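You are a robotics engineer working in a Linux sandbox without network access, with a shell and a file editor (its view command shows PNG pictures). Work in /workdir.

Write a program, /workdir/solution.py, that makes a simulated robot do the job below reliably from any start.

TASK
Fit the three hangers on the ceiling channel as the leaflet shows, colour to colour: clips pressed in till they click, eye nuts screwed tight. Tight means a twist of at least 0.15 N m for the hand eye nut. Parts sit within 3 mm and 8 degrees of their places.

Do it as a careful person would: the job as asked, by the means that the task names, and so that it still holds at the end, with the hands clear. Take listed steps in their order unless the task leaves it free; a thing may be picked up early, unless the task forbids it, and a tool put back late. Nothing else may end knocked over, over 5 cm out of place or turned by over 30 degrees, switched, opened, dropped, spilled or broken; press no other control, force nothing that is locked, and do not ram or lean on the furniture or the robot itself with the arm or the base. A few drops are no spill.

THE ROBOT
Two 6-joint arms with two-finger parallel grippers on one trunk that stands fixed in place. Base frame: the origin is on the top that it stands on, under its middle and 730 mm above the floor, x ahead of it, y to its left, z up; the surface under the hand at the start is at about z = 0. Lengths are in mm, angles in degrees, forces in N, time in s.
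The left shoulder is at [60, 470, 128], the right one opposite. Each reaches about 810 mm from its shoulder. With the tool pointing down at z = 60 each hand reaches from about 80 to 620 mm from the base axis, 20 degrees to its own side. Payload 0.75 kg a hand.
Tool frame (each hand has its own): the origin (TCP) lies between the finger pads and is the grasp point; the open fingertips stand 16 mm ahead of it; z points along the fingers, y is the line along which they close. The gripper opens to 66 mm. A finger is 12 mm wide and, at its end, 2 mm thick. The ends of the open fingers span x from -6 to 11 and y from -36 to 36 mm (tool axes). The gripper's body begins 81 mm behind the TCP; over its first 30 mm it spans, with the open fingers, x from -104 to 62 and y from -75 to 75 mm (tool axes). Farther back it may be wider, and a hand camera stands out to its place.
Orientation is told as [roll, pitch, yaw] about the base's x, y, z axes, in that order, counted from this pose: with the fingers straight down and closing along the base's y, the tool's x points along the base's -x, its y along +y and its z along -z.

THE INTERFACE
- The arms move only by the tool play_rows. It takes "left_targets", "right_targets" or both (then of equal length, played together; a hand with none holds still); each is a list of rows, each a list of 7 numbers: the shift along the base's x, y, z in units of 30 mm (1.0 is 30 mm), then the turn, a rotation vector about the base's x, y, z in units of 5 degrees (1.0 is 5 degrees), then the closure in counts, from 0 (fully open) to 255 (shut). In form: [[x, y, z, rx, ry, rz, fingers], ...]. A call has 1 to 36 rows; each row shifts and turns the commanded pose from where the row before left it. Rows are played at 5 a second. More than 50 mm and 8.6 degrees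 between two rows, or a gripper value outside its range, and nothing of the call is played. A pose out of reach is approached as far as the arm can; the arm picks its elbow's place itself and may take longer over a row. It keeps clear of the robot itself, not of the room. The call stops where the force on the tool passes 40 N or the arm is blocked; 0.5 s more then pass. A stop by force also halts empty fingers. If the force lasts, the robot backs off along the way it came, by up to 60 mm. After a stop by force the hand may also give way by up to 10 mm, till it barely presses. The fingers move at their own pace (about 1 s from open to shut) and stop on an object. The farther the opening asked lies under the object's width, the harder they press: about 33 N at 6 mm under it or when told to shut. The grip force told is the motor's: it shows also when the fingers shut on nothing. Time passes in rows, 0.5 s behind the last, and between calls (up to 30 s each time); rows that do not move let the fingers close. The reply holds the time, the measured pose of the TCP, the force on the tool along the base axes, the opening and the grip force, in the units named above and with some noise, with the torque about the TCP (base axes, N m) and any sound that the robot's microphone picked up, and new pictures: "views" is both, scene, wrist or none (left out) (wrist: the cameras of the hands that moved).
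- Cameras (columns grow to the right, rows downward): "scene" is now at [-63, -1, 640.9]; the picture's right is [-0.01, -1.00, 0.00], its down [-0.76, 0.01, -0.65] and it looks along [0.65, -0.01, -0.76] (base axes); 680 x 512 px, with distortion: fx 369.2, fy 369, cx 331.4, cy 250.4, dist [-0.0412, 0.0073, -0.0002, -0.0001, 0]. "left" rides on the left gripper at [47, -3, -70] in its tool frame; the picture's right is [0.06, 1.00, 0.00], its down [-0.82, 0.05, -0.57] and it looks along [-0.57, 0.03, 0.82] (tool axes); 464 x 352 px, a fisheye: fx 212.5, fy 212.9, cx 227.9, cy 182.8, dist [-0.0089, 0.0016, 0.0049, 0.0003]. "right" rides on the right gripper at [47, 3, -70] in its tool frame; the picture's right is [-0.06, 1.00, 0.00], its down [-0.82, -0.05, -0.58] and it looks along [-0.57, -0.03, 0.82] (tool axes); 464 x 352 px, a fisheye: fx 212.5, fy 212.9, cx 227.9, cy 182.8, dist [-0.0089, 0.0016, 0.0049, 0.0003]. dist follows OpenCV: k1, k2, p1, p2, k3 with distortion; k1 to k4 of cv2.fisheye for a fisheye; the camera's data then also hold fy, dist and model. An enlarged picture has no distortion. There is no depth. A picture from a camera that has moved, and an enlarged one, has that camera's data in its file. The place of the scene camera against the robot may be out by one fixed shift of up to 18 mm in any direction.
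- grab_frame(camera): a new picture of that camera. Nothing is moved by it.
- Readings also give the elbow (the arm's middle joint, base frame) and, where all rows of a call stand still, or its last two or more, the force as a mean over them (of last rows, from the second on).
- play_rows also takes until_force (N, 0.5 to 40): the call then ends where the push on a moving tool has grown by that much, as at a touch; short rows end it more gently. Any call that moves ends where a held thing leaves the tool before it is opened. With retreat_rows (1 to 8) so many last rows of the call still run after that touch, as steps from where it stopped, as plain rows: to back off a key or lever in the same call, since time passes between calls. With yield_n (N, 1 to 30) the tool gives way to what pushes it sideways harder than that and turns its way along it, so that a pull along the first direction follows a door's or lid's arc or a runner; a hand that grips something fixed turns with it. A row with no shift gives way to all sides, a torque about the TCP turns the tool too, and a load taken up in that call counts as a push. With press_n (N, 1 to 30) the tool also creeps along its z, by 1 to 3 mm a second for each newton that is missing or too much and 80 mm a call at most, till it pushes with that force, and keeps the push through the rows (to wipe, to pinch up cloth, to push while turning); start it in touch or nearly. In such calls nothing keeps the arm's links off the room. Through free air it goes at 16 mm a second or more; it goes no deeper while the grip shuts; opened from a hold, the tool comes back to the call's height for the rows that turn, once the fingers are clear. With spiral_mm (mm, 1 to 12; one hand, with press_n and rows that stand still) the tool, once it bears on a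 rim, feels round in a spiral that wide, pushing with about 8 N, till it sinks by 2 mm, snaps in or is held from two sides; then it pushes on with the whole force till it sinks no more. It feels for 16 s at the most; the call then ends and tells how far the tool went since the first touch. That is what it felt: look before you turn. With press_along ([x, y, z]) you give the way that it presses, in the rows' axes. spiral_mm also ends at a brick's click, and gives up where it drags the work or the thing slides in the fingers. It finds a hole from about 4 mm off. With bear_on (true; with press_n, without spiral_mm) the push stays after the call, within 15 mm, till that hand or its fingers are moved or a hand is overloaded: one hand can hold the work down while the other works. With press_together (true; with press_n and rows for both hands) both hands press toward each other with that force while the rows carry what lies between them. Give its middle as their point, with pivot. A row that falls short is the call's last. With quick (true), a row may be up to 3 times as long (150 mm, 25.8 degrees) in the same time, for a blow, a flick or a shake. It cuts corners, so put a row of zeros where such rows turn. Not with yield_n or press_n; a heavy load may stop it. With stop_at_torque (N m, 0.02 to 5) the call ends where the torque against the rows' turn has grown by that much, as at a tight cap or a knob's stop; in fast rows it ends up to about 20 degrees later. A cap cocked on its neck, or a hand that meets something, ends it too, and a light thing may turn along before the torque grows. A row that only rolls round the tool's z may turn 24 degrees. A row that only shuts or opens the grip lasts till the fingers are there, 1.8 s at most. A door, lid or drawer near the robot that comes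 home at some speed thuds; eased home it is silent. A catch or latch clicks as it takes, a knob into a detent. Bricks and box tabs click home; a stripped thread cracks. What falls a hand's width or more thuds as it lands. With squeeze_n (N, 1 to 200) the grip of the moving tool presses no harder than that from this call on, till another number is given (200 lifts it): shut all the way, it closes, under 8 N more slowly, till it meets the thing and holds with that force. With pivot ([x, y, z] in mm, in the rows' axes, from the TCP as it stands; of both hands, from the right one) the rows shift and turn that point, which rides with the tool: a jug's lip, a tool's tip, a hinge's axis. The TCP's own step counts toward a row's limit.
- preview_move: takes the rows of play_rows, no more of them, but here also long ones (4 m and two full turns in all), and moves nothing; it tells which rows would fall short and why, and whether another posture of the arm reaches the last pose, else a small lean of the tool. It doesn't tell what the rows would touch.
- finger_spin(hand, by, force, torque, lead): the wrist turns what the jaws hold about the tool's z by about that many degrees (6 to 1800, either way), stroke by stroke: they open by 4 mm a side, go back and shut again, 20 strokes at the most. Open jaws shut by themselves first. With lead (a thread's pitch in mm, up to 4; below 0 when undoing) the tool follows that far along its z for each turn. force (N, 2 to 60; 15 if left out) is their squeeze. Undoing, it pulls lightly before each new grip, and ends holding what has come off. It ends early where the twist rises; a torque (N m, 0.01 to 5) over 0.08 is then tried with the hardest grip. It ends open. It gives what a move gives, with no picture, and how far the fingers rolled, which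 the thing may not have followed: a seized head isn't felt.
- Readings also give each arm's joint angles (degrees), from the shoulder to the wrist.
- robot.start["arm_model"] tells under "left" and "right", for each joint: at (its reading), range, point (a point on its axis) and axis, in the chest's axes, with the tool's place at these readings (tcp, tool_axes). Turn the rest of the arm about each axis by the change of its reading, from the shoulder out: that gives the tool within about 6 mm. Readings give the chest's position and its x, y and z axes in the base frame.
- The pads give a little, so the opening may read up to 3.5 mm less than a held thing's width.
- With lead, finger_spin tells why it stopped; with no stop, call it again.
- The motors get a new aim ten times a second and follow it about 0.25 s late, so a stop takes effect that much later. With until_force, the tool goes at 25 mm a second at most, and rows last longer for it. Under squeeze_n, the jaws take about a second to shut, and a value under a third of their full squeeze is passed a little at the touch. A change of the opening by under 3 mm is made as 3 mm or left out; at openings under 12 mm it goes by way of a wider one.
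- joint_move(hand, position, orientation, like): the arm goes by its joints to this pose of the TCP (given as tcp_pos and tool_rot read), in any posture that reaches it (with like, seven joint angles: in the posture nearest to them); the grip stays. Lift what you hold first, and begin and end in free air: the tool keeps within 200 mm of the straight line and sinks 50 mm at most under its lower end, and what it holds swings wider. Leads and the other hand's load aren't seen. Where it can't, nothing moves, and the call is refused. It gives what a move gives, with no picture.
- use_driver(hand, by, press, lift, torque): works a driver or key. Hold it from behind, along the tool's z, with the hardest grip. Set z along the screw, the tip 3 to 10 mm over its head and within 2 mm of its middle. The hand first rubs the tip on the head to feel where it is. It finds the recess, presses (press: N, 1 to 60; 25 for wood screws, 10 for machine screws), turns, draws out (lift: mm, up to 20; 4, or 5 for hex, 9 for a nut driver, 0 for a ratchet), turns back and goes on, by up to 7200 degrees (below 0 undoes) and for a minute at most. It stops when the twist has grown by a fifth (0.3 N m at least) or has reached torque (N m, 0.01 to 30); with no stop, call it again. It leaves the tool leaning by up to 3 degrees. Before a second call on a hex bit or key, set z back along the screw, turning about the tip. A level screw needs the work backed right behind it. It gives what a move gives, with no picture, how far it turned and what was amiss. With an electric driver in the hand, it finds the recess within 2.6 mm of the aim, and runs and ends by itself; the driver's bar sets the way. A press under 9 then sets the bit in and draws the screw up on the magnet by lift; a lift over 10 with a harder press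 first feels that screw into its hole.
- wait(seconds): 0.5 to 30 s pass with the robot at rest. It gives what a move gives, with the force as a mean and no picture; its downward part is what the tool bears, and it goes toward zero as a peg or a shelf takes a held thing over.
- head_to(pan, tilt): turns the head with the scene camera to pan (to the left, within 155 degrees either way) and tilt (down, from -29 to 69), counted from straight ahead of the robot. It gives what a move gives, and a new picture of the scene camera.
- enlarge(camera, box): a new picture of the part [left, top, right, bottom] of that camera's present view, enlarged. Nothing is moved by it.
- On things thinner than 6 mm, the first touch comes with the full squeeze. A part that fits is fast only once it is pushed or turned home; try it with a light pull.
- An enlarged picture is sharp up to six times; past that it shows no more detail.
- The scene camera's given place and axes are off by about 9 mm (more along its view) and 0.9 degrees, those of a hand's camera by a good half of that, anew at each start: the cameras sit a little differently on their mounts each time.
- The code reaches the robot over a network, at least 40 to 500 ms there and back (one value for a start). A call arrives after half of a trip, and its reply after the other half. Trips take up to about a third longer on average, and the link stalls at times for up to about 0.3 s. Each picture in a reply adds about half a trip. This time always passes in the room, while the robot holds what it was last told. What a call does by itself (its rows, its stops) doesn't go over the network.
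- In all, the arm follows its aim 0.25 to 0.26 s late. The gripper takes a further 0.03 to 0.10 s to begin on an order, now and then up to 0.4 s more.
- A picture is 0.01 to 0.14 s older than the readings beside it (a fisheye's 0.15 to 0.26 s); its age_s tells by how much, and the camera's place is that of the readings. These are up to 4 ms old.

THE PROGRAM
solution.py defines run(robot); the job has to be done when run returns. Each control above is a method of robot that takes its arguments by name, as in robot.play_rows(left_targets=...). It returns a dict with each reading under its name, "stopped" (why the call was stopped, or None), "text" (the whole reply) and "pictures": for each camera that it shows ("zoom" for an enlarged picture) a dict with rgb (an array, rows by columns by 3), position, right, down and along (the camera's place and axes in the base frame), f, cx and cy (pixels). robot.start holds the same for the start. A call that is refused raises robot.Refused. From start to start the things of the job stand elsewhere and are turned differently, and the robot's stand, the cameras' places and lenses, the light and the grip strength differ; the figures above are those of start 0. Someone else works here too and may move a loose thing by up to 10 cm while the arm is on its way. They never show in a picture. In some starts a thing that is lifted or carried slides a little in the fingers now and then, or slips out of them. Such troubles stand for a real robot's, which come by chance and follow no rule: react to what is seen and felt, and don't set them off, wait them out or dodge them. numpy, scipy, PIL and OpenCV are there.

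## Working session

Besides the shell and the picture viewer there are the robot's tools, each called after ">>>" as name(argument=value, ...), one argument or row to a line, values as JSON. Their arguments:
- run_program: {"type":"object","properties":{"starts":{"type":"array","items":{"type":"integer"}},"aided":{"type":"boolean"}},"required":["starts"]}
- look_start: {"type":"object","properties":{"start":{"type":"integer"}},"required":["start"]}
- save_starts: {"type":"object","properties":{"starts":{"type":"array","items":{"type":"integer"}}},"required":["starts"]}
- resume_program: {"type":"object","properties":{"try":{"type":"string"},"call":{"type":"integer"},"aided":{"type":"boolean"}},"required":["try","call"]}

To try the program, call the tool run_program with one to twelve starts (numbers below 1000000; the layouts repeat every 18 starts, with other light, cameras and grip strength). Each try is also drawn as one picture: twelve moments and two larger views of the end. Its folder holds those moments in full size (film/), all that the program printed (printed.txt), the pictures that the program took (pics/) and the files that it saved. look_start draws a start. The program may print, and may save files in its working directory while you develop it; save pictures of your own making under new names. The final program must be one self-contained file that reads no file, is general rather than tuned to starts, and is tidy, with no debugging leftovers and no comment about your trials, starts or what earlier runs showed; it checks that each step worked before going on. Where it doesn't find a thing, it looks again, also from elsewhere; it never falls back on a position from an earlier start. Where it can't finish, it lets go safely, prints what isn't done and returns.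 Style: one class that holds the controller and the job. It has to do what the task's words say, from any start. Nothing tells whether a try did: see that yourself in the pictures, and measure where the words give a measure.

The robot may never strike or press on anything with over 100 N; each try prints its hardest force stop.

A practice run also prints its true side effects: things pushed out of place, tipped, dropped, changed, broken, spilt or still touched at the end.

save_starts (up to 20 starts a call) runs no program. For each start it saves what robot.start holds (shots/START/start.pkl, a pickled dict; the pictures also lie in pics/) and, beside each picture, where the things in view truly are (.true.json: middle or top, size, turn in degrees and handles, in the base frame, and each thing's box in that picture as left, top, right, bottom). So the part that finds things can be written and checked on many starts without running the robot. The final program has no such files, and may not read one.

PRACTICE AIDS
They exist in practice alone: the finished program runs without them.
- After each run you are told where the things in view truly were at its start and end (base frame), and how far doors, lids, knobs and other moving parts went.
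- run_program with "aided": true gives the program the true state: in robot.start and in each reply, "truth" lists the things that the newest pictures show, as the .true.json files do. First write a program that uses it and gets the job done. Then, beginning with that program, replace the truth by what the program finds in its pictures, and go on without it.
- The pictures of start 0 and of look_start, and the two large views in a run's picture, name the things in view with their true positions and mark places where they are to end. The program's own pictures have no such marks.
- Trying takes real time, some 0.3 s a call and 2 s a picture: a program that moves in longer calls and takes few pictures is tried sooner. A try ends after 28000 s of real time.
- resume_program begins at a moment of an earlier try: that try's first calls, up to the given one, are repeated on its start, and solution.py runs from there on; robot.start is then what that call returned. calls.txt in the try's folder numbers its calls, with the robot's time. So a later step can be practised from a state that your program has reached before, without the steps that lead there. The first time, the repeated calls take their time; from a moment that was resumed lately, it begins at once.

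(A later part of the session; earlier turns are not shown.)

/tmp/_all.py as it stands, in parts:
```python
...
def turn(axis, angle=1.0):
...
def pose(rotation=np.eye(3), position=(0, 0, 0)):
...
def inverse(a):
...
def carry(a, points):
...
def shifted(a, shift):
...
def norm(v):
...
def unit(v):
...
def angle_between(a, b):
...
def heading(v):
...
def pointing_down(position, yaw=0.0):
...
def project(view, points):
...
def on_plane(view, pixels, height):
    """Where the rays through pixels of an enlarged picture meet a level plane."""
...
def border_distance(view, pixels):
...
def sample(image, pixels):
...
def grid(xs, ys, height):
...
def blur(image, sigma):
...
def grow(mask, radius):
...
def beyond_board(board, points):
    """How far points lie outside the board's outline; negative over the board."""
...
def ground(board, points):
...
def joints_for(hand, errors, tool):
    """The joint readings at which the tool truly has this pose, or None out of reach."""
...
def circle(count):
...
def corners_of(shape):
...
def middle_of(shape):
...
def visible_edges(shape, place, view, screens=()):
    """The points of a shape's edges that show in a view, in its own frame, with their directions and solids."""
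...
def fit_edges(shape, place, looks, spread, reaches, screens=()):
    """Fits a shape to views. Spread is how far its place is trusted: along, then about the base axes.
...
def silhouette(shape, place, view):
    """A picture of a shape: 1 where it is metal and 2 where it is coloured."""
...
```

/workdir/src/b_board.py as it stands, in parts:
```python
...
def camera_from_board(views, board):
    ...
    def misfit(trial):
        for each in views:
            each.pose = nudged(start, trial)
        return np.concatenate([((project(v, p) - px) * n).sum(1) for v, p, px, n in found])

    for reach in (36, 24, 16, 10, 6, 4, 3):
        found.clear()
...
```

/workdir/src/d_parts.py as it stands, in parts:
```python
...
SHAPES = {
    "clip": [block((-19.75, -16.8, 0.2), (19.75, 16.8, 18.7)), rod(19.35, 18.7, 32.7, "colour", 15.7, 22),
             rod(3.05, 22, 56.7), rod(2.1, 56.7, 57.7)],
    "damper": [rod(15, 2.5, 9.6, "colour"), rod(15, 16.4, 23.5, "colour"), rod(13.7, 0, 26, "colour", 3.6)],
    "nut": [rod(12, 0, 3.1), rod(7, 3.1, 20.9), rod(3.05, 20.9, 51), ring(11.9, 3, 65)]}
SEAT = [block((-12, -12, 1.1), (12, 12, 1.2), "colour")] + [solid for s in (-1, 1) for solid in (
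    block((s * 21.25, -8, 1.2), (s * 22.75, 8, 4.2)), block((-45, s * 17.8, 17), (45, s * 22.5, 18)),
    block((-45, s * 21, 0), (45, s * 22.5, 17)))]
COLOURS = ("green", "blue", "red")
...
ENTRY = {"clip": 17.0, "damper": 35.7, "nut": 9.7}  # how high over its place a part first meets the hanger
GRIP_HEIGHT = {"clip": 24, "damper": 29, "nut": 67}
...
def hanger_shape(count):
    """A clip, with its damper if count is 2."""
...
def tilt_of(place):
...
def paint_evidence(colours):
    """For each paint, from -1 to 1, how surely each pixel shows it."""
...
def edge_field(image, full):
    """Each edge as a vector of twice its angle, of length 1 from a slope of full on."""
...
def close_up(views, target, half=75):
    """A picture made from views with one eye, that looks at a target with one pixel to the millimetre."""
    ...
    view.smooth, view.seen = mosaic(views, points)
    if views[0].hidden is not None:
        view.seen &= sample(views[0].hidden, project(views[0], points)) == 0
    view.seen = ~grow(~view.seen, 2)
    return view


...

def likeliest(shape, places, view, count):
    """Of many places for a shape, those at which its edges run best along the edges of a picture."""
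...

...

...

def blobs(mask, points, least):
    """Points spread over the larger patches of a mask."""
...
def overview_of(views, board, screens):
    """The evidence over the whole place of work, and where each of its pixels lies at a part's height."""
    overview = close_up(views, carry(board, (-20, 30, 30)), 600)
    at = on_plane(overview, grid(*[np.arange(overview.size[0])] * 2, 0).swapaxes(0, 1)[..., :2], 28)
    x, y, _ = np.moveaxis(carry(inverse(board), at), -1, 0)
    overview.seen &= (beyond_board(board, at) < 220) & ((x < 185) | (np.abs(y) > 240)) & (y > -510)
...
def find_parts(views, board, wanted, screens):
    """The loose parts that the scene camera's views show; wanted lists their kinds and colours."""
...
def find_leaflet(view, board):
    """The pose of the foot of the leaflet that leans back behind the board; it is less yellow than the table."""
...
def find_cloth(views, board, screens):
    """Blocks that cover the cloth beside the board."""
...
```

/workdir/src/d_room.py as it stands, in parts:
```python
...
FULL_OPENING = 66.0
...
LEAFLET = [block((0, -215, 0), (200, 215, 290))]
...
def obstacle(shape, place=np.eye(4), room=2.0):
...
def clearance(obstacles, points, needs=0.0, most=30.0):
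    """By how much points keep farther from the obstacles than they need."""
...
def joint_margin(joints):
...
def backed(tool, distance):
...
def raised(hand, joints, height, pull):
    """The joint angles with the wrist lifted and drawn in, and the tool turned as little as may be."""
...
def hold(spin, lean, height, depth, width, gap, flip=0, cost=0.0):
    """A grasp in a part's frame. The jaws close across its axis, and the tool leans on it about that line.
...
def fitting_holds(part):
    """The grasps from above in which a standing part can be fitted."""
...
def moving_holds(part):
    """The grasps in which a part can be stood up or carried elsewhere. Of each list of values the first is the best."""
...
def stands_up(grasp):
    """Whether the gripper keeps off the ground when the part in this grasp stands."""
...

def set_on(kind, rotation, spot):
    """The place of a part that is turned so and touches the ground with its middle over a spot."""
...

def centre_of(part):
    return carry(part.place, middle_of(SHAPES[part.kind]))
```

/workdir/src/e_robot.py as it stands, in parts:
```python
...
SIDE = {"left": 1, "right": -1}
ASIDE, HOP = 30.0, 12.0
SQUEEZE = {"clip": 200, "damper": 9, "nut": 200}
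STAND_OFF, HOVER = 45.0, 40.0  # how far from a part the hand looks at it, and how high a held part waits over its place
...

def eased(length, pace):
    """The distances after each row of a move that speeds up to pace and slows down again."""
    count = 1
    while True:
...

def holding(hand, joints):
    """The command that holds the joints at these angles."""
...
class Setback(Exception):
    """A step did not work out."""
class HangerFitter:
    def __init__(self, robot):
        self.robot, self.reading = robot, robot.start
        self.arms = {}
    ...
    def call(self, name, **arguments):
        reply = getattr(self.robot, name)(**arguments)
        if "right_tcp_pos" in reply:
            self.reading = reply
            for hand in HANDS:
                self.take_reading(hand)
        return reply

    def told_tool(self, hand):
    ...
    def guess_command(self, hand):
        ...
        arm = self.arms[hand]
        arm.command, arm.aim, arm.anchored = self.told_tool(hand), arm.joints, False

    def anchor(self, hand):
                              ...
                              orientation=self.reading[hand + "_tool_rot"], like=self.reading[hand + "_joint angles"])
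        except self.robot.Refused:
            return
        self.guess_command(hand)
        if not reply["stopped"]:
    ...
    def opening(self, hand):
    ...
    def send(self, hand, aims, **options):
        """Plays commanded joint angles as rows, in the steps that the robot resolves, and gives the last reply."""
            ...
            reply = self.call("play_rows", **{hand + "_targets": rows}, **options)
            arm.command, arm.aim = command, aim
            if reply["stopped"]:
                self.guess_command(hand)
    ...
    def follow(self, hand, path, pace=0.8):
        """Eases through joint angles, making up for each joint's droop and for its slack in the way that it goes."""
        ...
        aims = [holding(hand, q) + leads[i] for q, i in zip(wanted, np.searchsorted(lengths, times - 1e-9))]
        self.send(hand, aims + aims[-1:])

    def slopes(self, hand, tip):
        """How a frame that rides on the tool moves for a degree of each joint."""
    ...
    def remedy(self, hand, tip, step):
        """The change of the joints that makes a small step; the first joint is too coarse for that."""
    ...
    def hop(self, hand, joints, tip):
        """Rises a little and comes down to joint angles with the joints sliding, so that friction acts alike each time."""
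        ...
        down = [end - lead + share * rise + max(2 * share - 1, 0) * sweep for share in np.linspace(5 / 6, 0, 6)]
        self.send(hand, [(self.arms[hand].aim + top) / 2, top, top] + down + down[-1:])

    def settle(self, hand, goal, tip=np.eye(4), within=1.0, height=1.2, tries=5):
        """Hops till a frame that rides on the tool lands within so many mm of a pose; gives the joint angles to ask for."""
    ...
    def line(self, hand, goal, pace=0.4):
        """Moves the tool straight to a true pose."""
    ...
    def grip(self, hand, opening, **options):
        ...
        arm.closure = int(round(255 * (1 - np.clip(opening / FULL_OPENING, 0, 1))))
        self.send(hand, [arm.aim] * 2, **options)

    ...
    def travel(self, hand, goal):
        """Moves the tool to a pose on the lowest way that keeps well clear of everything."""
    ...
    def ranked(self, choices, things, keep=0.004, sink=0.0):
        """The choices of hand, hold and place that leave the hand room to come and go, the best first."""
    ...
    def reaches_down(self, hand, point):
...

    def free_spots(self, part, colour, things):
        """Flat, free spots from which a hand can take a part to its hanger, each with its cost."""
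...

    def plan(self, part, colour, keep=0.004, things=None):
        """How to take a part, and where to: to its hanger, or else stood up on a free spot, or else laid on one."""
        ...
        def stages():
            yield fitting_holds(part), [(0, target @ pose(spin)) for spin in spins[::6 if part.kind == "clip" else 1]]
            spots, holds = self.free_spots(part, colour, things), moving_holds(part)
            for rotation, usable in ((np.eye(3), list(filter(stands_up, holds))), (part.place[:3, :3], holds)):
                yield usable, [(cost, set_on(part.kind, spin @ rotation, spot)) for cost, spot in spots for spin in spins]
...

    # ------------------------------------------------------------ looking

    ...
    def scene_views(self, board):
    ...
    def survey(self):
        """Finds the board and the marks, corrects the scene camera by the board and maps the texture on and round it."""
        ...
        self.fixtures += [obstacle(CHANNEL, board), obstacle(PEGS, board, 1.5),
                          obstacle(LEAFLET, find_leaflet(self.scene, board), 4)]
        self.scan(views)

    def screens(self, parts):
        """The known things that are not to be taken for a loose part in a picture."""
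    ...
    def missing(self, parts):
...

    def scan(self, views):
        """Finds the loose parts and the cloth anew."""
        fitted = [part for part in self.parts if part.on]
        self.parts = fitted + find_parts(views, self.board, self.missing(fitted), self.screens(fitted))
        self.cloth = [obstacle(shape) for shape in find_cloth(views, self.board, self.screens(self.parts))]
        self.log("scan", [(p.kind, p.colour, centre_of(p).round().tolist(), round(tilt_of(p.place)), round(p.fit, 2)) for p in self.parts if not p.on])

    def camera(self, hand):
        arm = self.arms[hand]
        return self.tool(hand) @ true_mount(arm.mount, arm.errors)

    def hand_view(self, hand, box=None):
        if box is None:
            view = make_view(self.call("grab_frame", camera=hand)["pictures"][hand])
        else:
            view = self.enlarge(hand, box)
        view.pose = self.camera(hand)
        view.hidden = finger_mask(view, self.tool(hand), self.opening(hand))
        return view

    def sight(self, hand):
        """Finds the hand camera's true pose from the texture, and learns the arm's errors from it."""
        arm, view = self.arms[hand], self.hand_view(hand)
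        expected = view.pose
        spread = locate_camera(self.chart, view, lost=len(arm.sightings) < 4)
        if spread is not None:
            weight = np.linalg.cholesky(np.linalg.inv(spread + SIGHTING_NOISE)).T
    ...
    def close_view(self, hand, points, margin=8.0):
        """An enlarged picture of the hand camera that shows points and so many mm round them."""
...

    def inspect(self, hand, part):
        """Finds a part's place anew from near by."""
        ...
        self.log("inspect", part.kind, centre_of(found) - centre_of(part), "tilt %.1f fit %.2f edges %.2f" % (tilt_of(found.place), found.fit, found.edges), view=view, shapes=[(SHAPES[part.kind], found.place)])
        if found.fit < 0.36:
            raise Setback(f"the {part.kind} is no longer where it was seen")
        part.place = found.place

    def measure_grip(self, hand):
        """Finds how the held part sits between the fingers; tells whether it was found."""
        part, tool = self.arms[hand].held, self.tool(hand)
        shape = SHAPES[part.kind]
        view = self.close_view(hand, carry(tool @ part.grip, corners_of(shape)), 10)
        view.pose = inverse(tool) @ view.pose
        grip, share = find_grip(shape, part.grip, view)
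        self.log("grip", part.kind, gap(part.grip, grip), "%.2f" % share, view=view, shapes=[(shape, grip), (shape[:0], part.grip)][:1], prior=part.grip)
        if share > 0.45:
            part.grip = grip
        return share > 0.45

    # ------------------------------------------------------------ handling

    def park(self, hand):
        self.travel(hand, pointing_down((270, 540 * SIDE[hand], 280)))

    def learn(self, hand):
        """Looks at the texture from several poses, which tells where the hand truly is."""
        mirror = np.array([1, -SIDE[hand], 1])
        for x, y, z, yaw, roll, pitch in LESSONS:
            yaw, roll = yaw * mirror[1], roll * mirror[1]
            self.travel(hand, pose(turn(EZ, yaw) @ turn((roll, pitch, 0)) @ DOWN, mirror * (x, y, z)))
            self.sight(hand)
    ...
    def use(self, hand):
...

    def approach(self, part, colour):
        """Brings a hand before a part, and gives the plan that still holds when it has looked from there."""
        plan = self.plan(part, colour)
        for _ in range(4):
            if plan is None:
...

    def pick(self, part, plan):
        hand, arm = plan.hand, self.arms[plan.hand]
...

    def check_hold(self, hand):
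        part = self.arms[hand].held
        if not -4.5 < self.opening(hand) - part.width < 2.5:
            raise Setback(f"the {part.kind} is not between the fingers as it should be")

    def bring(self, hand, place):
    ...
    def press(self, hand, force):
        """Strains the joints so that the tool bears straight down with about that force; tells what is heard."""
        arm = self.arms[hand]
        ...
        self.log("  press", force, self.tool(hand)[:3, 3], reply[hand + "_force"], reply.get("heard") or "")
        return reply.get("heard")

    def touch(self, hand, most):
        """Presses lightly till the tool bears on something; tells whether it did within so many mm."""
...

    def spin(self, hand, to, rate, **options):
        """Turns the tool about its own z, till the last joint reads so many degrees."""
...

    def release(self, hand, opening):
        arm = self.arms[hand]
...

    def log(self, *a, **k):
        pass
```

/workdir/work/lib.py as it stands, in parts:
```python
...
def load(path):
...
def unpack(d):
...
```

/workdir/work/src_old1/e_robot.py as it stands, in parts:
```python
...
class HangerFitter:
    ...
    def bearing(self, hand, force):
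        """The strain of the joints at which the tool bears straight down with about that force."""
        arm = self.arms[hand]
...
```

```bash
cd /workdir; python3 - <<'E'
p='src/e_robot.py'; s=open(p).read()
def cut(s,a,b,new):
    i=s.index(a); j=s.index(b,i); return s[:i]+new+s[j:]
def rep(a,b):
    global s
    assert s.count(a)==1,(a,s.count(a)); s=s.replace(a,b)
rep('''        reply = getattr(self.robot, name)(**arguments)
''','''        try:
            reply = getattr(self.robot, name)(**arguments)
        except self.robot.Refused as refusal:
            raise Setback(f"{name} was refused: {refusal}") from None
        self.heard += reply.get("heard") or ""
''')
rep("self.robot, self.reading = robot, robot.start","self.robot, self.reading, self.heard = robot, robot.start, \"\"")
rep("        except self.robot.Refused:\n            return\n","        except Setback:\n            return\n")
rep("arm.command, arm.aim, arm.anchored = self.told_tool(hand), arm.joints, False","arm.command, arm.aim, arm.lead, arm.anchored = self.told_tool(hand), arm.joints, 0, False")
rep("arm.command, arm.aim = command, aim\n","arm.command, arm.aim, arm.lead = command, aim, 0\n")
rep("        self.send(hand, aims + aims[-1:])\n","        self.send(hand, aims + aims[-1:])\n        self.arms[hand].lead = leads[-1]\n")
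rep("top, top] + down + down[-1:])\n","top, top] + down + down[-1:])\n        self.arms[hand].lead = -lead\n")
rep("self.send(hand, [arm.aim] * 2, **options)","self.send(hand, [arm.aim - arm.lead] * 2, **options)")
rep("ASIDE, HOP = 30.0, 12.0\n","""HOP = 12.0
FIRST_TURN, LAST_TURN = -160.0, 165.0  # where the last joint begins and ends screwing
TIGHT = 0.33  # N m as read, of which the wrist's own friction is about 0.05
""")
rep('''

def eased(''','''
# Where the right hand looks for parts that the scene camera does not show: x, y and yaw.
LOOKOUTS = ((290, -420, 0), (270, -230, 20), (230, -100, 50), (300, -250, 130), (330, -400, -70), (200, -200, 170))


def eased(''')
rep('''def holding(hand''','''def look_out(kind, goal, grip):
    """The place for a held part from which the hand's camera sees both the part and its goal."""
    return shifted(goal, (ENTRY[kind] + 22) * EZ - 30 * (goal @ inverse(grip))[:3, 0])


def holding(hand''')
s=cut(s,'    def plan(self','    # ------------------------------------------------------------ looking','''    def goals(self, kind, colour, hand, grasp):
        """The ways in which a part may be turned on its hanger when a hand holds it so."""
        target, errors = self.target(kind, colour), self.arms[hand].errors
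        joints = joints_for(hand, errors, target @ grasp.tool)
        if joints is None:
            return []
        yaws = {"clip": (0, 180), "damper": range(0, 360, 30), "nut": (joints[5] - FIRST_TURN,)}[kind]
        goals = [target @ pose(turn(EZ, yaw)) for yaw in yaws]
        looks = [joints_for(hand, errors, look_out(kind, goal, inverse(grasp.tool)) @ grasp.tool) for goal in goals]
        return [(0.1 * max(20 - joint_margin(q), 0), goal) for goal, q in zip(goals, looks) if joint_margin(q) > 3]

    def plan(self, part, colour, keep=0.004, things=None):
        """How to take a part, and where to: to its hanger, or else stood up on a free spot, or else laid on one."""
        things, looks_ahead = things or self.things(but=part), things is not None
        sink = np.clip(clearance(self.floor, carry(part.place, corners_of(SHAPES[part.kind]))) + 0.4, -4, 2)

        def stages():
            yield fitting_holds(part), None
            spots, holds = self.free_spots(part, colour, things), moving_holds(part)
            for rotation, usable in ((np.eye(3), list(filter(stands_up, holds))), (part.place[:3, :3], holds)):
                yield usable, places_on(part.kind, rotation, spots)

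        for stage, (holds, places) in enumerate(islice(stages(), 2 if looks_ahead else 3)):
            picks = [Record(hand=hand, hold=grasp, place=part.place, cost=0) for hand in HANDS for grasp in holds]
            for pick in islice(self.ranked(picks, things, keep, sink), 12 if stage else 40):
                drops = [Record(hand=pick.hand, hold=pick.hold, place=place, cost=cost)
                         for cost, place in (places if stage else self.goals(part.kind, colour, pick.hand, pick.hold))]
                for drop in islice(self.ranked(drops, things), 30):
                    if stage < 2 or self.plan(Record(kind=part.kind, place=drop.place), colour, things=things):
                        self.log("plan", part.kind, colour, "stage", stage, pick.hand, "%.1f %.1f" % (pick.cost, drop.cost), pick.joints.round(), drop.joints.round(), drop.place[:3, 3].round())
                        return Record(hand=pick.hand, hold=pick.hold, tool=pick.tool, goal=drop.place, final=not stage)
        return None

''')
s=cut(s,'    def scan(self','    def camera(','''    def scan(self, views):
        """Finds the loose parts and the cloth anew. A part that does not show is taken to be hidden where it was."""
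        before, fitted = self.parts, [part for part in self.parts if part.on]
        self.parts = fitted + find_parts(views, self.board, self.missing(fitted), self.screens(fitted))
        for part in before:
            if (part.kind, part.colour) in self.missing(self.parts) and all(
                    norm(centre_of(part) - centre_of(other)) > 25 for other in self.parts):
                self.parts.append(part)
        self.cloth = [obstacle(shape) for shape in find_cloth(views, self.board, self.screens(self.parts))]
        self.log("scan", *["%s %s %s %d %.2f%s;" % (p.kind, p.colour, centre_of(p).round()[:2], tilt_of(p.place), p.fit, " OLD" * any(p is q for q in before)) for p in self.parts if not p.on])

    def search(self):
        """Looks for missing parts from elsewhere, with the hands' cameras."""
        for hand, (x, y, yaw) in product(HANDS, LOOKOUTS):
            if not self.missing(self.parts):
                break
            self.use(hand)
            self.grip(hand, FULL_OPENING)
            self.travel(hand, pointing_down((x, -SIDE[hand] * y, 215), -SIDE[hand] * yaw))
            self.sight(hand)
            width = self.arms[hand].lens.size[0]
            views = [self.hand_view(hand, (left, 0, left + 240, 240)) for left in (width / 2 - 200, width / 2 - 40)]
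            self.parts += find_parts(views, self.board, self.missing(self.parts), self.screens(self.parts))
            self.log("search", hand, x, y, self.missing(self.parts), view=views[0])

''')
rep('''        if found.fit < 0.36:
''','''        if found.fit < 0.36:
            self.forget(part)
''')
rep('''    def inspect(self''','''    def forget(self, part):
        self.parts = [other for other in self.parts if other is not part]

    def inspect(self''')
s=cut(s,'    def measure_grip','    # ------------------------------------------------------------ handling','''    def measure_grip(self, hand):
        """Finds how the held part sits between the fingers."""
        part, tool = self.arms[hand].held, self.tool(hand)
        shape = SHAPES[part.kind]
        view = self.close_view(hand, carry(tool @ part.grip, corners_of(shape)), 10)
        view.pose = inverse(tool) @ view.pose
        grip, share = find_grip(shape, part.colour, part.grip, view)
        self.log("grip", part.kind, gap(part.grip, grip), "%.2f" % share, view=view, shapes=[(shape, grip)], prior=part.grip, kind=part.kind, colour=part.colour)
        if share < 0.45:
            raise Setback(f"the {part.kind} does not show between the fingers as it should")
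        part.grip = grip

    def measure_hanger(self, hand, colour, count):
        """The place of a hanger with so many parts, or of its seat if there are none; None if it does not show so."""
        shape, place = (hanger_shape(count), self.fitted(colour)[0].place) if count else (SEAT, self.seats[colour])
        view = self.close_view(hand, carry(place, corners_of(shape if count else shape[:1])), 8 if count else 16)
        held = [(SHAPES[part.kind], self.tool(hand) @ part.grip) for part in [self.arms[hand].held] if part]
        spread = np.array([3, 3, 1 if count else 0.15, 0.2, 0.2, 1])
        found, share = fit_edges(shape, place, [view], spread, (3, 2, 1.2, 0.8, 0.5), held)
        self.log("hanger", count, gap(place, found), round(share, 2), view=view, shapes=[(shape, found)], count=count, prior=place, held=held)
        return found if share > 0.5 else None

''')
s=cut(s,'    def pick(','    def check_hold','''    def close_on(self, hand, part, tool, grasp):
        """Closes the fingers on a part from the tool's pose before it."""
        self.grip(hand, grasp.opening)
        self.line(hand, backed(tool, 30))
        self.line(hand, backed(tool, 5), 0.3)
        self.settle(hand, tool)
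        self.grip(hand, 0, squeeze_n=SQUEEZE[part.kind])
        self.log("closed", self.opening(hand), self.reading[hand + "_grasp_force"], gap(self.tool(hand), tool))
        part.hold, part.grip = grasp, inverse(grasp.tool)
        part.grip[[0, 2], 3] += carry(inverse(self.tool(hand)), tool[:3, 3])[[0, 2]]
        if not self.holds(hand, part):
            self.release(hand, part)
            raise Setback(f"the fingers did not close on the {part.kind} as they should")

    def holds(self, hand, part):
        return -4.5 < self.opening(hand) - part.hold.width < 2.5

    def pick(self, part, plan):
        self.close_on(plan.hand, part, plan.tool, plan.hold)
        self.arms[plan.hand].held = part
        self.line(plan.hand, shifted(self.tool(plan.hand), HOVER * EZ))
        self.check_hold(plan.hand)

''')
rep("        if not -4.5 < self.opening(hand) - part.width < 2.5:\n            raise Setback(f\"the {part.kind} is not between the fingers as it should be\")","        if not self.holds(hand, part):\n            raise Setback(f\"the {part.kind} has slipped in the fingers\")")
rep('''about that force; tells what is heard."""''','''about that force."""''')
rep('''        return reply.get("heard")
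''','')
s=cut(s,'    def touch(','    def spin(','''    def meets(self, hand, force, within):
        """Whether the tool, pushed down or pulled up with a light force, is held within so many mm."""
        start = self.tool(hand)[2, 3]
        for _ in range(8):
            before = self.tool(hand)[2, 3]
            self.press(hand, force)
            if abs(self.tool(hand)[2, 3] - start) > within:
                break
            if self.reading[hand + "_force"][2] / force > 0.7 and abs(self.tool(hand)[2, 3] - before) < 0.6:
                return True
        return False

''')
s=cut(s,'    def release(','    def log(','''    def release(self, hand, part):
        self.arms[hand].held = None
        self.grip(hand, part.hold.opening)
        self.line(hand, backed(self.tool(hand), STAND_OFF), 0.3)

    def set_down(self, hand, place, above=3.0):
        """Lowers the held part from over a place till it bears on the ground, and lets go."""
        part = self.arms[hand].held
        self.line(hand, shifted(place, above * EZ) @ inverse(part.grip), 0.3)
        for _ in range(3):
            if self.meets(hand, 5, above + 10):
                break
        self.press(hand, 0)
        part.place, part.views = self.tool(hand) @ part.grip, []
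        self.log("set down", gap(place, part.place))
        self.release(hand, part)

    def put_away(self, hand):
        """Sets the held part down, upright if it can be, on a free spot near by. Its grip need not be known well."""
        part = self.arms[hand].held
        at, things = self.tool(hand) @ part.grip, self.things(but=part)
        grasp = Record(tool=inverse(part.grip), opening=part.hold.opening, cost=0)
        spots = self.free_spots(part, things, at[:3, 3], at[:3, 3], [hand])
        for rotation in (np.eye(3), at[:3, :3])[not stands_up(grasp):]:
            drops = [Record(hand=hand, hold=grasp, place=place, cost=cost) for cost, place in places_on(part.kind, rotation, spots)]
            for drop in islice(self.ranked(drops, things, 0.03), 1):
                self.travel(hand, shifted(drop.tool, HOVER * EZ))
                return self.set_down(hand, drop.place, 18)
        raise Setback(f"there is no free spot for the {part.kind}")

    # ------------------------------------------------------------ fitting

    def aim(self, hand, goal, colour):
        """Measures the held part and its hanger from beside it, and brings it over its place; gives that place."""
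        part, below = self.arms[hand].held, self.fitted(colour)
        self.bring(hand, look_out(part.kind, goal, part.grip))
        axis = part.grip[:3, 2]
        off_axis = norm(np.cross(part.grip[:3, 3] + GRIP_HEIGHT[part.kind] * axis, axis))
        if angle_between(axis, -EZ) > (4 if part.kind == "nut" else 8) or off_axis > (3 if part.kind == "nut" else 6):
            raise Setback(f"the {part.kind} sits askew in the fingers")
        found = self.measure_hanger(hand, colour, len(below))
        if found is None:
            raise Setback(f"the {colour} hanger does not look as it should")
        goal = found @ inverse(below[0].place if below else self.seats[colour]) @ goal
        self.line(hand, shifted(goal, (ENTRY[part.kind] + HOP) * EZ) @ inverse(part.grip))
        return goal

    def entries(self, hand, goal, colour):
        """Sets the held part on its hanger again and again, feeling round; gives its place whenever it goes in."""
        part = self.arms[hand].held
        entry = ENTRY[part.kind]
        for radius in (1.0, 2.0):
            place = self.aim(hand, goal, colour)
            joints = self.settle(hand, shifted(place, (entry + 4) * EZ), part.grip, 0.8, 2, 4)
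            for offset in np.vstack([np.zeros((2, 3)), radius * circle(4) @ goal[:3, :3].T]):
                self.hop(hand, joints + self.remedy(hand, part.grip, np.r_[offset - 6 * EZ, 0, 0, 0]), part.grip)
                miss = gap(self.tool(hand) @ part.grip, shifted(place, offset))
                self.log("  attempt", offset, miss, self.reading[hand + "_force"])
                joints = joints + 0.4 * self.remedy(hand, part.grip, miss * [1, 1, 0, 0, 0, 0])
                self.meets(hand, 5, self.height_over(hand, place) - entry + 5)
                self.log("  height", round(self.height_over(hand, place) - entry, 1))
                if self.height_over(hand, place) < entry - 2.7:
                    yield shifted(place, offset)
                    self.line(hand, shifted(place, (entry + 4) * EZ) @ inverse(part.grip), 0.2)
                    self.line(hand, shifted(place, (entry + 6) * EZ) @ inverse(part.grip))
                else:
                    self.press(hand, 0)
            self.line(hand, shifted(self.tool(hand), 20 * EZ))
        raise Setback(f"the {part.kind} does not go on")

    def fit_clip(self, hand, goal, colour):
        """Presses the held clip into the channel till it clicks."""
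        part = self.arms[hand].held
        for place in self.entries(hand, goal, colour):
            self.heard = ""
            self.line(hand, shifted(place, 2 * EZ) @ inverse(part.grip), 0.2)
            self.log("down", gap(place, self.tool(hand) @ part.grip))
            for force in (8, 14, 18, 22, 26, 29, 32, 34):
                clicked = "snap" in self.heard or "click" in self.heard
                self.press(hand, force)
                if clicked:
                    part.on, part.place = colour, shifted(place, self.height_over(hand, place) * EZ)
                    self.log("clicked", force, gap(place, self.tool(hand) @ part.grip))
                    self.press(hand, 0)
                    return self.release(hand, part)
            self.press(hand, 0)

    def fit_damper(self, hand, goal, colour):
        """Slides the held damper down the stud into the clip's cup."""
        part = self.arms[hand].held
        place = next(self.entries(hand, goal, colour))
        for height in (22, 15, 8, 1):
            self.line(hand, shifted(place, height * EZ) @ inverse(part.grip), 0.2)
            self.log("down", gap(place, self.tool(hand) @ part.grip), self.reading[hand + "_force"])
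            if self.reading[hand + "_force"][2] > 9:
                break
        self.meets(hand, 5, 8)
        self.press(hand, 0)
        part.place = place
        self.release(hand, part)
        for pushes_left in (2, 1, 0):
            if self.measure_hanger(hand, colour, 2) is not None:
                part.on = colour
                return
            if pushes_left:
                self.push_damper(hand, place @ part.hold.tool)
        self.forget(part)
        raise Setback("the damper is not in its cup")

    def push_damper(self, hand, tool):
        """Pushes a damper down with the fingertips, one on each side of the stud."""
        self.line(hand, backed(tool, 62))
        self.grip(hand, 14)
        for height in range(54, 11, -6):
            self.line(hand, backed(tool, height), 0.2)
            if self.reading[hand + "_force"][2] > 12:
                break
        self.line(hand, backed(tool, 62))
        self.grip(hand, 50)

    def fit_nut(self, hand, goal, colour):
        """Starts the held nut on the stud and screws it tight."""
        part = self.arms[hand].held
        for place in self.entries(hand, goal, colour):
            self.spin(hand, LAST_TURN, 12, stop_at_torque=0.2)
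            self.press(hand, 0)
            if self.meets(hand, -5, 3):
                part.on, part.place, part.tight, self.arms[hand].held = colour, place, False, None
                return self.tighten(hand, part)
            self.log("no thread")
            self.line(hand, shifted(self.tool(hand), 12 * EZ), 0.2)
            self.spin(hand, FIRST_TURN, 20)

    def tighten(self, hand, part):
        """Screws the nut between the fingers on by half turns, and then in short steps till it is tight."""
        arm, bears = self.arms[hand], False
        for _ in range(60):
            part.place = pose(turn(EZ, heading(self.tool(hand)[:3, 0])), part.place[:3, 3])
            if arm.joints[5] > LAST_TURN - 8:
                self.press(hand, 0)
                self.grip(hand, 46)
                self.spin(hand, arm.joints[5] - 180, 20)
                self.settle(hand, pointing_down(part.place[:3, 3] + 68 * EZ, heading(-self.tool(hand)[:3, 0])), within=1.5, height=2, tries=3)
                self.grip(hand, 0)
                if not self.holds(hand, part):
                    break
            if bears:
                self.spin(hand, arm.aim[5] + 8, 4)
            stopped = not bears and self.spin(hand, LAST_TURN, 12, stop_at_torque=0.15)["stopped"]
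            twist = self.reading[hand + "_moment"][2]
            self.log("twist", round(arm.joints[5]), twist, self.opening(hand), gap(part.place, self.tool(hand))[:3], self.reading[hand + "_force"])
            if bears and twist > TIGHT:
                part.tight = True
                break
            bears = bool(stopped) or twist > 0.12
        part.place = pose(turn(EZ, heading(self.tool(hand)[:3, 0])), part.place[:3, 3])
        self.press(hand, 0)
        self.release(hand, part)
        if not part.tight:
            raise Setback("the nut is not tight yet")

    def retighten(self, part):
        """Takes hold of a nut that is on its stud, and screws it tight."""
        things = self.things(but=part)
        picks = [Record(hand=hand, hold=grasp, place=part.place, cost=0) for hand in HANDS for grasp in fitting_holds(part)]
        for pick in islice(self.ranked(picks, things), 1):
            self.use(pick.hand)
            self.grip(pick.hand, pick.hold.opening)
            self.travel(pick.hand, backed(pick.tool, STAND_OFF))
            self.close_on(pick.hand, part, pick.tool, pick.hold)
            return self.tighten(pick.hand, part)
        raise Setback("no hand reaches the nut")

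    # ------------------------------------------------------------ the job

    def is_done(self, kind, colour):
        return any(part.kind == kind and (kind != "nut" or part.tight) for part in self.fitted(colour))

    def choose(self, kind, colour):
        """A loose part for the hanger of a colour, and a plan for it."""
        def loose():
            return [part for part in self.parts if part.kind == kind and part.colour in (colour, None) and not part.on]

        if not loose():
            self.search()
        for part in sorted(loose(), key=lambda p: (tilt_of(p.place) > 45, norm(centre_of(p) - self.seats[colour][:3, 3]))):
            plan = self.plan(part, colour)
            if plan:
                return part, plan
        raise Setback(f"no {kind} is to be seen where a hand can take it")

    def fit(self, kind, colour):
        """Fits one part, first standing it up or moving it where it can be taken from above."""
        if len(self.fitted(colour)) == len(SHAPES):
            return self.retighten(self.fitted(colour)[-1])
        for _ in range(5):
            part, plan = self.choose(kind, colour)
            plan = self.approach(part, colour, plan)
            self.pick(part, plan)
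            if plan.final:
                fitting = {"clip": self.fit_clip, "damper": self.fit_damper, "nut": self.fit_nut}[kind]
                return fitting(plan.hand, plan.goal, colour)
            self.bring(plan.hand, shifted(plan.goal, HOVER * EZ))
            self.set_down(plan.hand, plan.goal)
        raise Setback(f"the {kind} does not come to stand where it can be taken")

    def withdraw(self):
        """Lets go safely of what the working hand holds, and takes the hand out of the way."""
        hand = self.working
        for _ in range(3 * bool(hand)):
            arm = self.arms[hand]
            part = arm.held
            try:
                if part and self.opening(hand) < 2.5:
                    self.forget(part)
                    arm.held = None
                elif part and not part.on:
                    self.follow(hand, [raised(hand, arm.joints, HOVER, 0)], 0.3)
                    self.put_away(hand)
                elif part or self.reading[hand + "_grasp_force"] > 3 and self.opening(hand) > 2.5:
                    arm.held = None
                    self.grip(hand, self.opening(hand) + 20)
                if self.tool(hand)[2, 3] < 170:
                    self.follow(hand, [raised(hand, arm.joints, HOVER, 0)], 0.3)
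                return self.park(hand)
            except Setback as setback:
                print(f"drawing back: {setback}")

    def look_again(self):
        self.withdraw()
        self.scan(self.scene_views(self.board))

    def fit_all(self, kind):
        """Fits a kind of part on every hanger, coming back to those that gave trouble."""
        for colour in COLOURS * 6:
            if not self.is_done(kind, colour):
                try:
                    self.fit(kind, colour)
                    self.log("DONE", kind, colour)
                except Setback as setback:
                    print(f"{colour} {kind}: {setback}; looking again")
                    self.log("SETBACK", kind, colour, setback)
                    self.look_again()
        if not all(self.is_done(kind, colour) for colour in COLOURS):
            raise Setback(f"not every {kind} could be fitted")

    def run(self):
        try:
            for hand in HANDS:
                self.park(hand)
            self.survey()
            for kind in SHAPES:
                self.look_again()
                self.fit_all(kind)
        except Setback as setback:
            print(f"stopping: {setback}")
        self.withdraw()
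        left = [f"{colour} {kind}" for kind in SHAPES for colour in COLOURS if not self.is_done(kind, colour)]
        print("not done: " + ", ".join(left) if left else "all three hangers are fitted and their nuts are tight")

''')
rep('''                          obstacle(LEAFLET, find_leaflet(self.scene, board), 4)]
        self.scan(views)
''','''                          obstacle(LEAFLET, find_leaflet(self.scene, board), 4)]
''')
rep('''    def approach(self, part, colour):
        """Brings a hand before a part, and gives the plan that still holds when it has looked from there."""
        plan = self.plan(part, colour)
''','''    def approach(self, part, colour, plan):
        """Brings a hand before a part, and gives the plan that still holds when it has looked from there."""
''')
s=cut(s,'    def free_spots','    def goals(','''    def free_spots(self, part, things, origin, target, hands):
        """Flat, free spots near the way from origin to target where one of the hands reaches, each with its cost."""
        up, spots = (GRIP_HEIGHT[part.kind] + STAND_OFF) * EZ, []
        for spot in carry(self.board, grid(np.arange(-238, 110, 28), np.arange(-385, 386, 35), 0)).reshape(-1, 3):
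            spot[2] = ground(self.board, spot)
            room, way = clearance(things, spot[None] + 12 * EZ, most=55), norm(spot - origin)
            reach = min((norm(spot - SHOULDER[h]) for h in hands if self.reaches_down(h, spot + up)), default=None)
            if reach and abs(beyond_board(self.board, spot)) > 32 and room > 34 and way > 40:
                spots.append(((way + norm(spot - target)) / 150 + max(reach - 500, 0) / 60 + 0.1 * (55 - room), spot))
        return sorted(spots, key=lambda each: each[0])[:24]

''')
rep('''            spots, holds = self.free_spots(part, colour, things), moving_holds(part)
''','''            target = self.target(part.kind, colour)[:3, 3]
            hands = [h for h in HANDS if self.reaches_down(h, target + (GRIP_HEIGHT[part.kind] + STAND_OFF) * EZ)]
            spots, holds = self.free_spots(part, things, centre_of(part), target, hands), moving_holds(part)
''')
open(p,'w').write(s)

p='src/d_room.py'; s=open(p).read()
s=cut(s,'def set_on','def centre_of','''def places_on(kind, rotation, spots):
    """The places, with their costs, of a part that is turned so, in any heading, and stands with its middle over a spot."""
    lowest, middle = (corners_of(SHAPES[kind]) @ rotation.T)[:, 2].min(), rotation @ middle_of(SHAPES[kind])
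    return [(cost, pose(turn(EZ, yaw), spot) @ pose(rotation, -np.r_[middle[:2], lowest]))
            for cost, spot in spots for yaw in range(0, 360, 30)]


''')
open(p,'w').write(s)

p='src/d_parts.py'; s=open(p).read()
s=cut(s,'def likeliest','def blobs','''def likeliest(shape, paint, places, view, count):
    """Of many places for a shape, some unlike ones at which it follows a picture's edges and its paint's border best."""
    points, along, _ = visible_edges(shape, places[0], Record(**{**vars(view), "hidden": None}))
    scale = view.focal[0] / norm(carry(places[0], middle_of(shape)) - view.pose[:3, 3])
    field = blur(edge_field(np.log(view.smooth + 12), 0.04) * (view.hidden == 0)[..., None], 0.7 * scale)

    def edges_at(place):
        pixels = project(view, carry(place, points))
        return pixels, unit(project(view, carry(place, points + 0.5 * along)) - pixels)[:, ::-1] * [-1, 1]

    def across(image, pixels, normals):
        return sample(image, pixels + 1.5 * scale * normals) - sample(image, pixels - 1.5 * scale * normals)

    def score(place):
        pixels, normals = edges_at(place)
        x, y = normals.T
        total = (sample(field, pixels) * np.c_[x * x - y * y, 2 * x * y]).sum(1) + border * across(paint, pixels, normals)
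        return np.sum(total * (border_distance(view, pixels) > 0))

    border, best = across(np.float32(silhouette(shape, places[0], view) == 2), *edges_at(places[0])), []
    for place in sorted(places, key=score, reverse=True):
        if len(best) < count and all(norm(carry(place, points) - carry(other, points)).max() > 3.5 for other in best):
            best.append(place)
    return best


def find_grip(shape, colour, grip, view):
    """How a part sits between the fingers, where it may have slid or swung, and how well that fits; in the tool's frame."""
    paint = np.float32(paint_evidence(view.smooth)[colour] / 2 + 0.5 if colour else 0 * view.hidden)

    def fitted_from(place):
        place, share = fit_edges(shape, place, [view], np.array([2, 0.4, 2, 0.7, 2.5, 0.7]), (3, 2, 1.2, 0.8, 0.5))
        if colour:
            drawn = silhouette(shape, place, view)
            inside, rim = (mask & (view.hidden == 0) for mask in (drawn == 2, grow(drawn, 12) & ~grow(drawn, 3)))
            share *= min(paint[inside].sum() / (inside.sum() + 1) - paint[rim].sum() / (rim.sum() + 1) + 0.1, 1)
        return place, share

    stayed = fitted_from(grip)
    if stayed[1] > 0.75:
        return stayed
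    slides = product(range(-12, 13, 2), range(-8, 23, 3), range(-35, 36, 5))
    places = [grip] + [pose(turn(EY, swung), (x, 0, z)) @ grip for x, z, swung in slides]
    slid = max(map(fitted_from, likeliest(shape, paint, places, view, 8)), key=lambda found: found[1])
    return slid if slid[1] > stayed[1] + 0.08 else stayed


''')
rep('''    overview = close_up(views, carry(board, (-20, 30, 30)), 600)
    at = on_plane(overview, grid(*[np.arange(overview.size[0])] * 2, 0).swapaxes(0, 1)[..., :2], 28)
''','''    eye, ahead = views[0].pose[:3, 3], np.mean([on_plane(view, view.size / 2, 28) for view in views], 0)
    overview = close_up(views, ahead, int(0.8 * norm(ahead - eye)))
    at = on_plane(overview, grid(*[np.arange(overview.size[0])] * 2, 0).swapaxes(0, 1)[..., :2], 28)
    overview.seen &= ((at - eye) @ overview.pose[:3, 2] > 0) & (norm(at - eye) < 2.2 * eye[2])
''')
rep('''    if views[0].hidden is not None:
        view.seen &= sample(views[0].hidden, project(views[0], points)) == 0
''','''    for each in views:
        if each.hidden is not None:
            pixels = project(each, points)
            view.seen &= (sample(each.hidden, pixels) == 0) | (border_distance(each, pixels) < 0)
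''')
open(p,'w').write(s)
E
cat > work/t_grip.py <<'E'
from fitdims import *
ims=[]
for f,k,c in (('019_start0/o017','nut',None),('017_start0/o015','nut',None),('017_start0/o009','damper','green'),('017_start0/o007','damper','green'),('025_start2/o009','damper','blue'),('025_start2/o004','clip','blue'),('025_start2/o002','clip','blue'),('025_start2/o014','nut',None)):
    v,sh,*more=pickle.load(open(f'/workdir/runs/{f}.pkl','rb')); v=unpack(v); g=g0=more[0].get('prior',sh[0][1]) if more else sh[0][1]
    if f[:3]!='019': g=pose(turn(EY,7),(3,0,-7))@g
    t=time.time(); r,s=find_grip(SHAPES[k],c,g,v); print(f,gap(g0,r),round(s,2),round(time.time()-t,1))
    ims.append(overlay(SHAPES[k],r,v))
show(ims,4)
E
cd work; python3 t_grip.py
```

```text
019_start0/o017 [ 6.86 -0.14 14.17  0.07  4.58 -0.02] 0.69 0.5
017_start0/o015 [ 0.18 -0.13 -1.87  0.12 -0.65 -0.28] 0.85 0.5
017_start0/o009 [-0.38  0.13  0.71 -0.03  0.05 -0.  ] 0.79 0.5
017_start0/o007 [-0.03  0.03  0.03 -0.04  0.05  0.01] 0.71 0.6
025_start2/o009 [-2.28  0.44 -2.73  0.37 -0.48  0.  ] 0.74 0.5
025_start2/o004 [-0.26  0.56  0.78  0.07 -0.3   0.32] 0.89 0.7
025_start2/o002 [ 0.62  0.36 -0.68  0.22  0.32  0.02] 0.63 0.6
025_start2/o014 [-0.78 -0.08 -0.11  0.45 -0.61  0.16] 0.67 0.5
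```

```bash
cd /workdir; ls; ls src work; wc -l src/*.py; cat solution.py; cat work/lib.py; cat work/dev.py
```

```text
pics
runs
shots
solution.py
src
start0
work
src:
a_geom.py
b_board.py
c_shapes.py
d_parts.py
d_room.py
e_robot.py

work:
__pycache__
a.png
b.png
c.png
cal0.py
dbg.png
dev.py
fitdims.py
kfit.py
kin.py
lib.py
loc0.pkl
loc0.py
loc11.pkl
loc13.pkl
m0.png
m1.png
m2.png
mont.py
o0.png
o11.png
o13.png
ov.py
p1.txt
p2.txt
plot.py
sc0.npy
sc11.npy
sc13.npy
src_old1
t_bo.py
t_board.py
t_clip.py
t_col.py
t_dims.py
t_ev.py
t_find.py
t_fing.py
t_fr.py
t_fr2.py
t_fr3.py
t_fr4.py
t_fric.py
t_gr.py
t_grip.py
t_leaf.py
t_peg.py
t_plan.py
t_rd.py
t_se.py
t_st.py
t_v.py
t_why.py
vis.py
  212 src/a_geom.py
  190 src/b_board.py
  160 src/c_shapes.py
  264 src/d_parts.py
  156 src/d_room.py
  873 src/e_robot.py
 1855 total
import sys; sys.path.insert(0,'/workdir/work')
from dev import *
def run(robot):
    s=Dev.restore(robot,'025_start1/ck_turned.pkl'); p,goal=s.plan_,s.goal_; h=p.hand; arm=s.arms[h]; part=arm.held
    s.take_reading(h); total=320; done=False
    for k in range(12):
        s.press(h,0); s.grip(h,44); s.spin(h,-15,20); s.grip(h,0); s.press(h,3); a0=arm.joints[5]
        for to in (range(15,166,30) if k<5 else range(-5,166,10)):
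            r=s.spin(h,to,10)
            s.log('spin',k,round(total+arm.joints[5]-a0),round(to-arm.joints[5],1),gap(goal,s.tool(h)@part.grip)[:3],r[h+'_force'],r[h+'_moment'],s.opening(h),r[h+'_grasp_force'],r.get('heard'))
            if r[h+'_moment'][2]>0.45 or s.opening(h)>8: done=True; break
        total+=arm.joints[5]-a0
        if done: break
    s.spin(h,arm.joints[5]-2,5); s.release(h,44)
    s.log('on',view=s.hand_view(h,(130,30,330,230)))
import glob, pickle, json, time
_src=''.join(open(f).read() for f in sorted(glob.glob('/workdir/src/*.py')))
open('/tmp/_all.py','w').write(_src)
exec(compile(_src,'/tmp/_all.py','exec'))
np.set_printoptions(precision=2,suppress=True,linewidth=220)
def load(path):
    j=json.load(open(path[:-4]+'.json')); j['rgb']=cv2.imread(path)[...,::-1].copy(); return make_view(j)
def pack(v): return dict(vars(v),smooth=None)
def unpack(d):
    v=Record(**d); v.smooth=cv2.GaussianBlur(v.rgb.astype(np.float32),(0,0),0.9); return v
import sys,os; sys.path.insert(0,'/workdir/work')
from fitdims import *
class Dev(HangerFitter):
    ncall=0; npic=0; out=open('log.txt','a')
    def call(self,name,**a):
        self.ncall+=1
        return super().call(name,**a)
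    def log(self,*a,view=None,shapes=(),**more):
        tag=''
        if view is not None:
            self.npic+=1; im=view.rgb.copy()
            for sh,pl in shapes: overlay(sh,pl,view,im)
            tag='o%03d'%self.npic; cv2.imwrite(tag+'.jpg',im[...,::-1])
            pickle.dump((pack(view),shapes,more),open(tag+'.pkl','wb'))
        print('%4d %6.1f'%(self.ncall,self.reading['t']),' '.join(str(x) for x in a).replace('np.float64',''),tag,flush=True,file=self.out)
    def save(self,name):
        d={k:v for k,v in vars(self).items() if k not in('robot','reading')}
        pickle.dump(d,open(f'ck_{name}.pkl','wb')); print('CHECKPOINT',name,self.ncall)
    @classmethod
    def restore(cls,robot,path):
        s=cls.__new__(cls); vars(s).update(pickle.load(open('/workdir/runs/'+path,'rb'))); s.robot=robot; s.reading=robot.start
        return s
```

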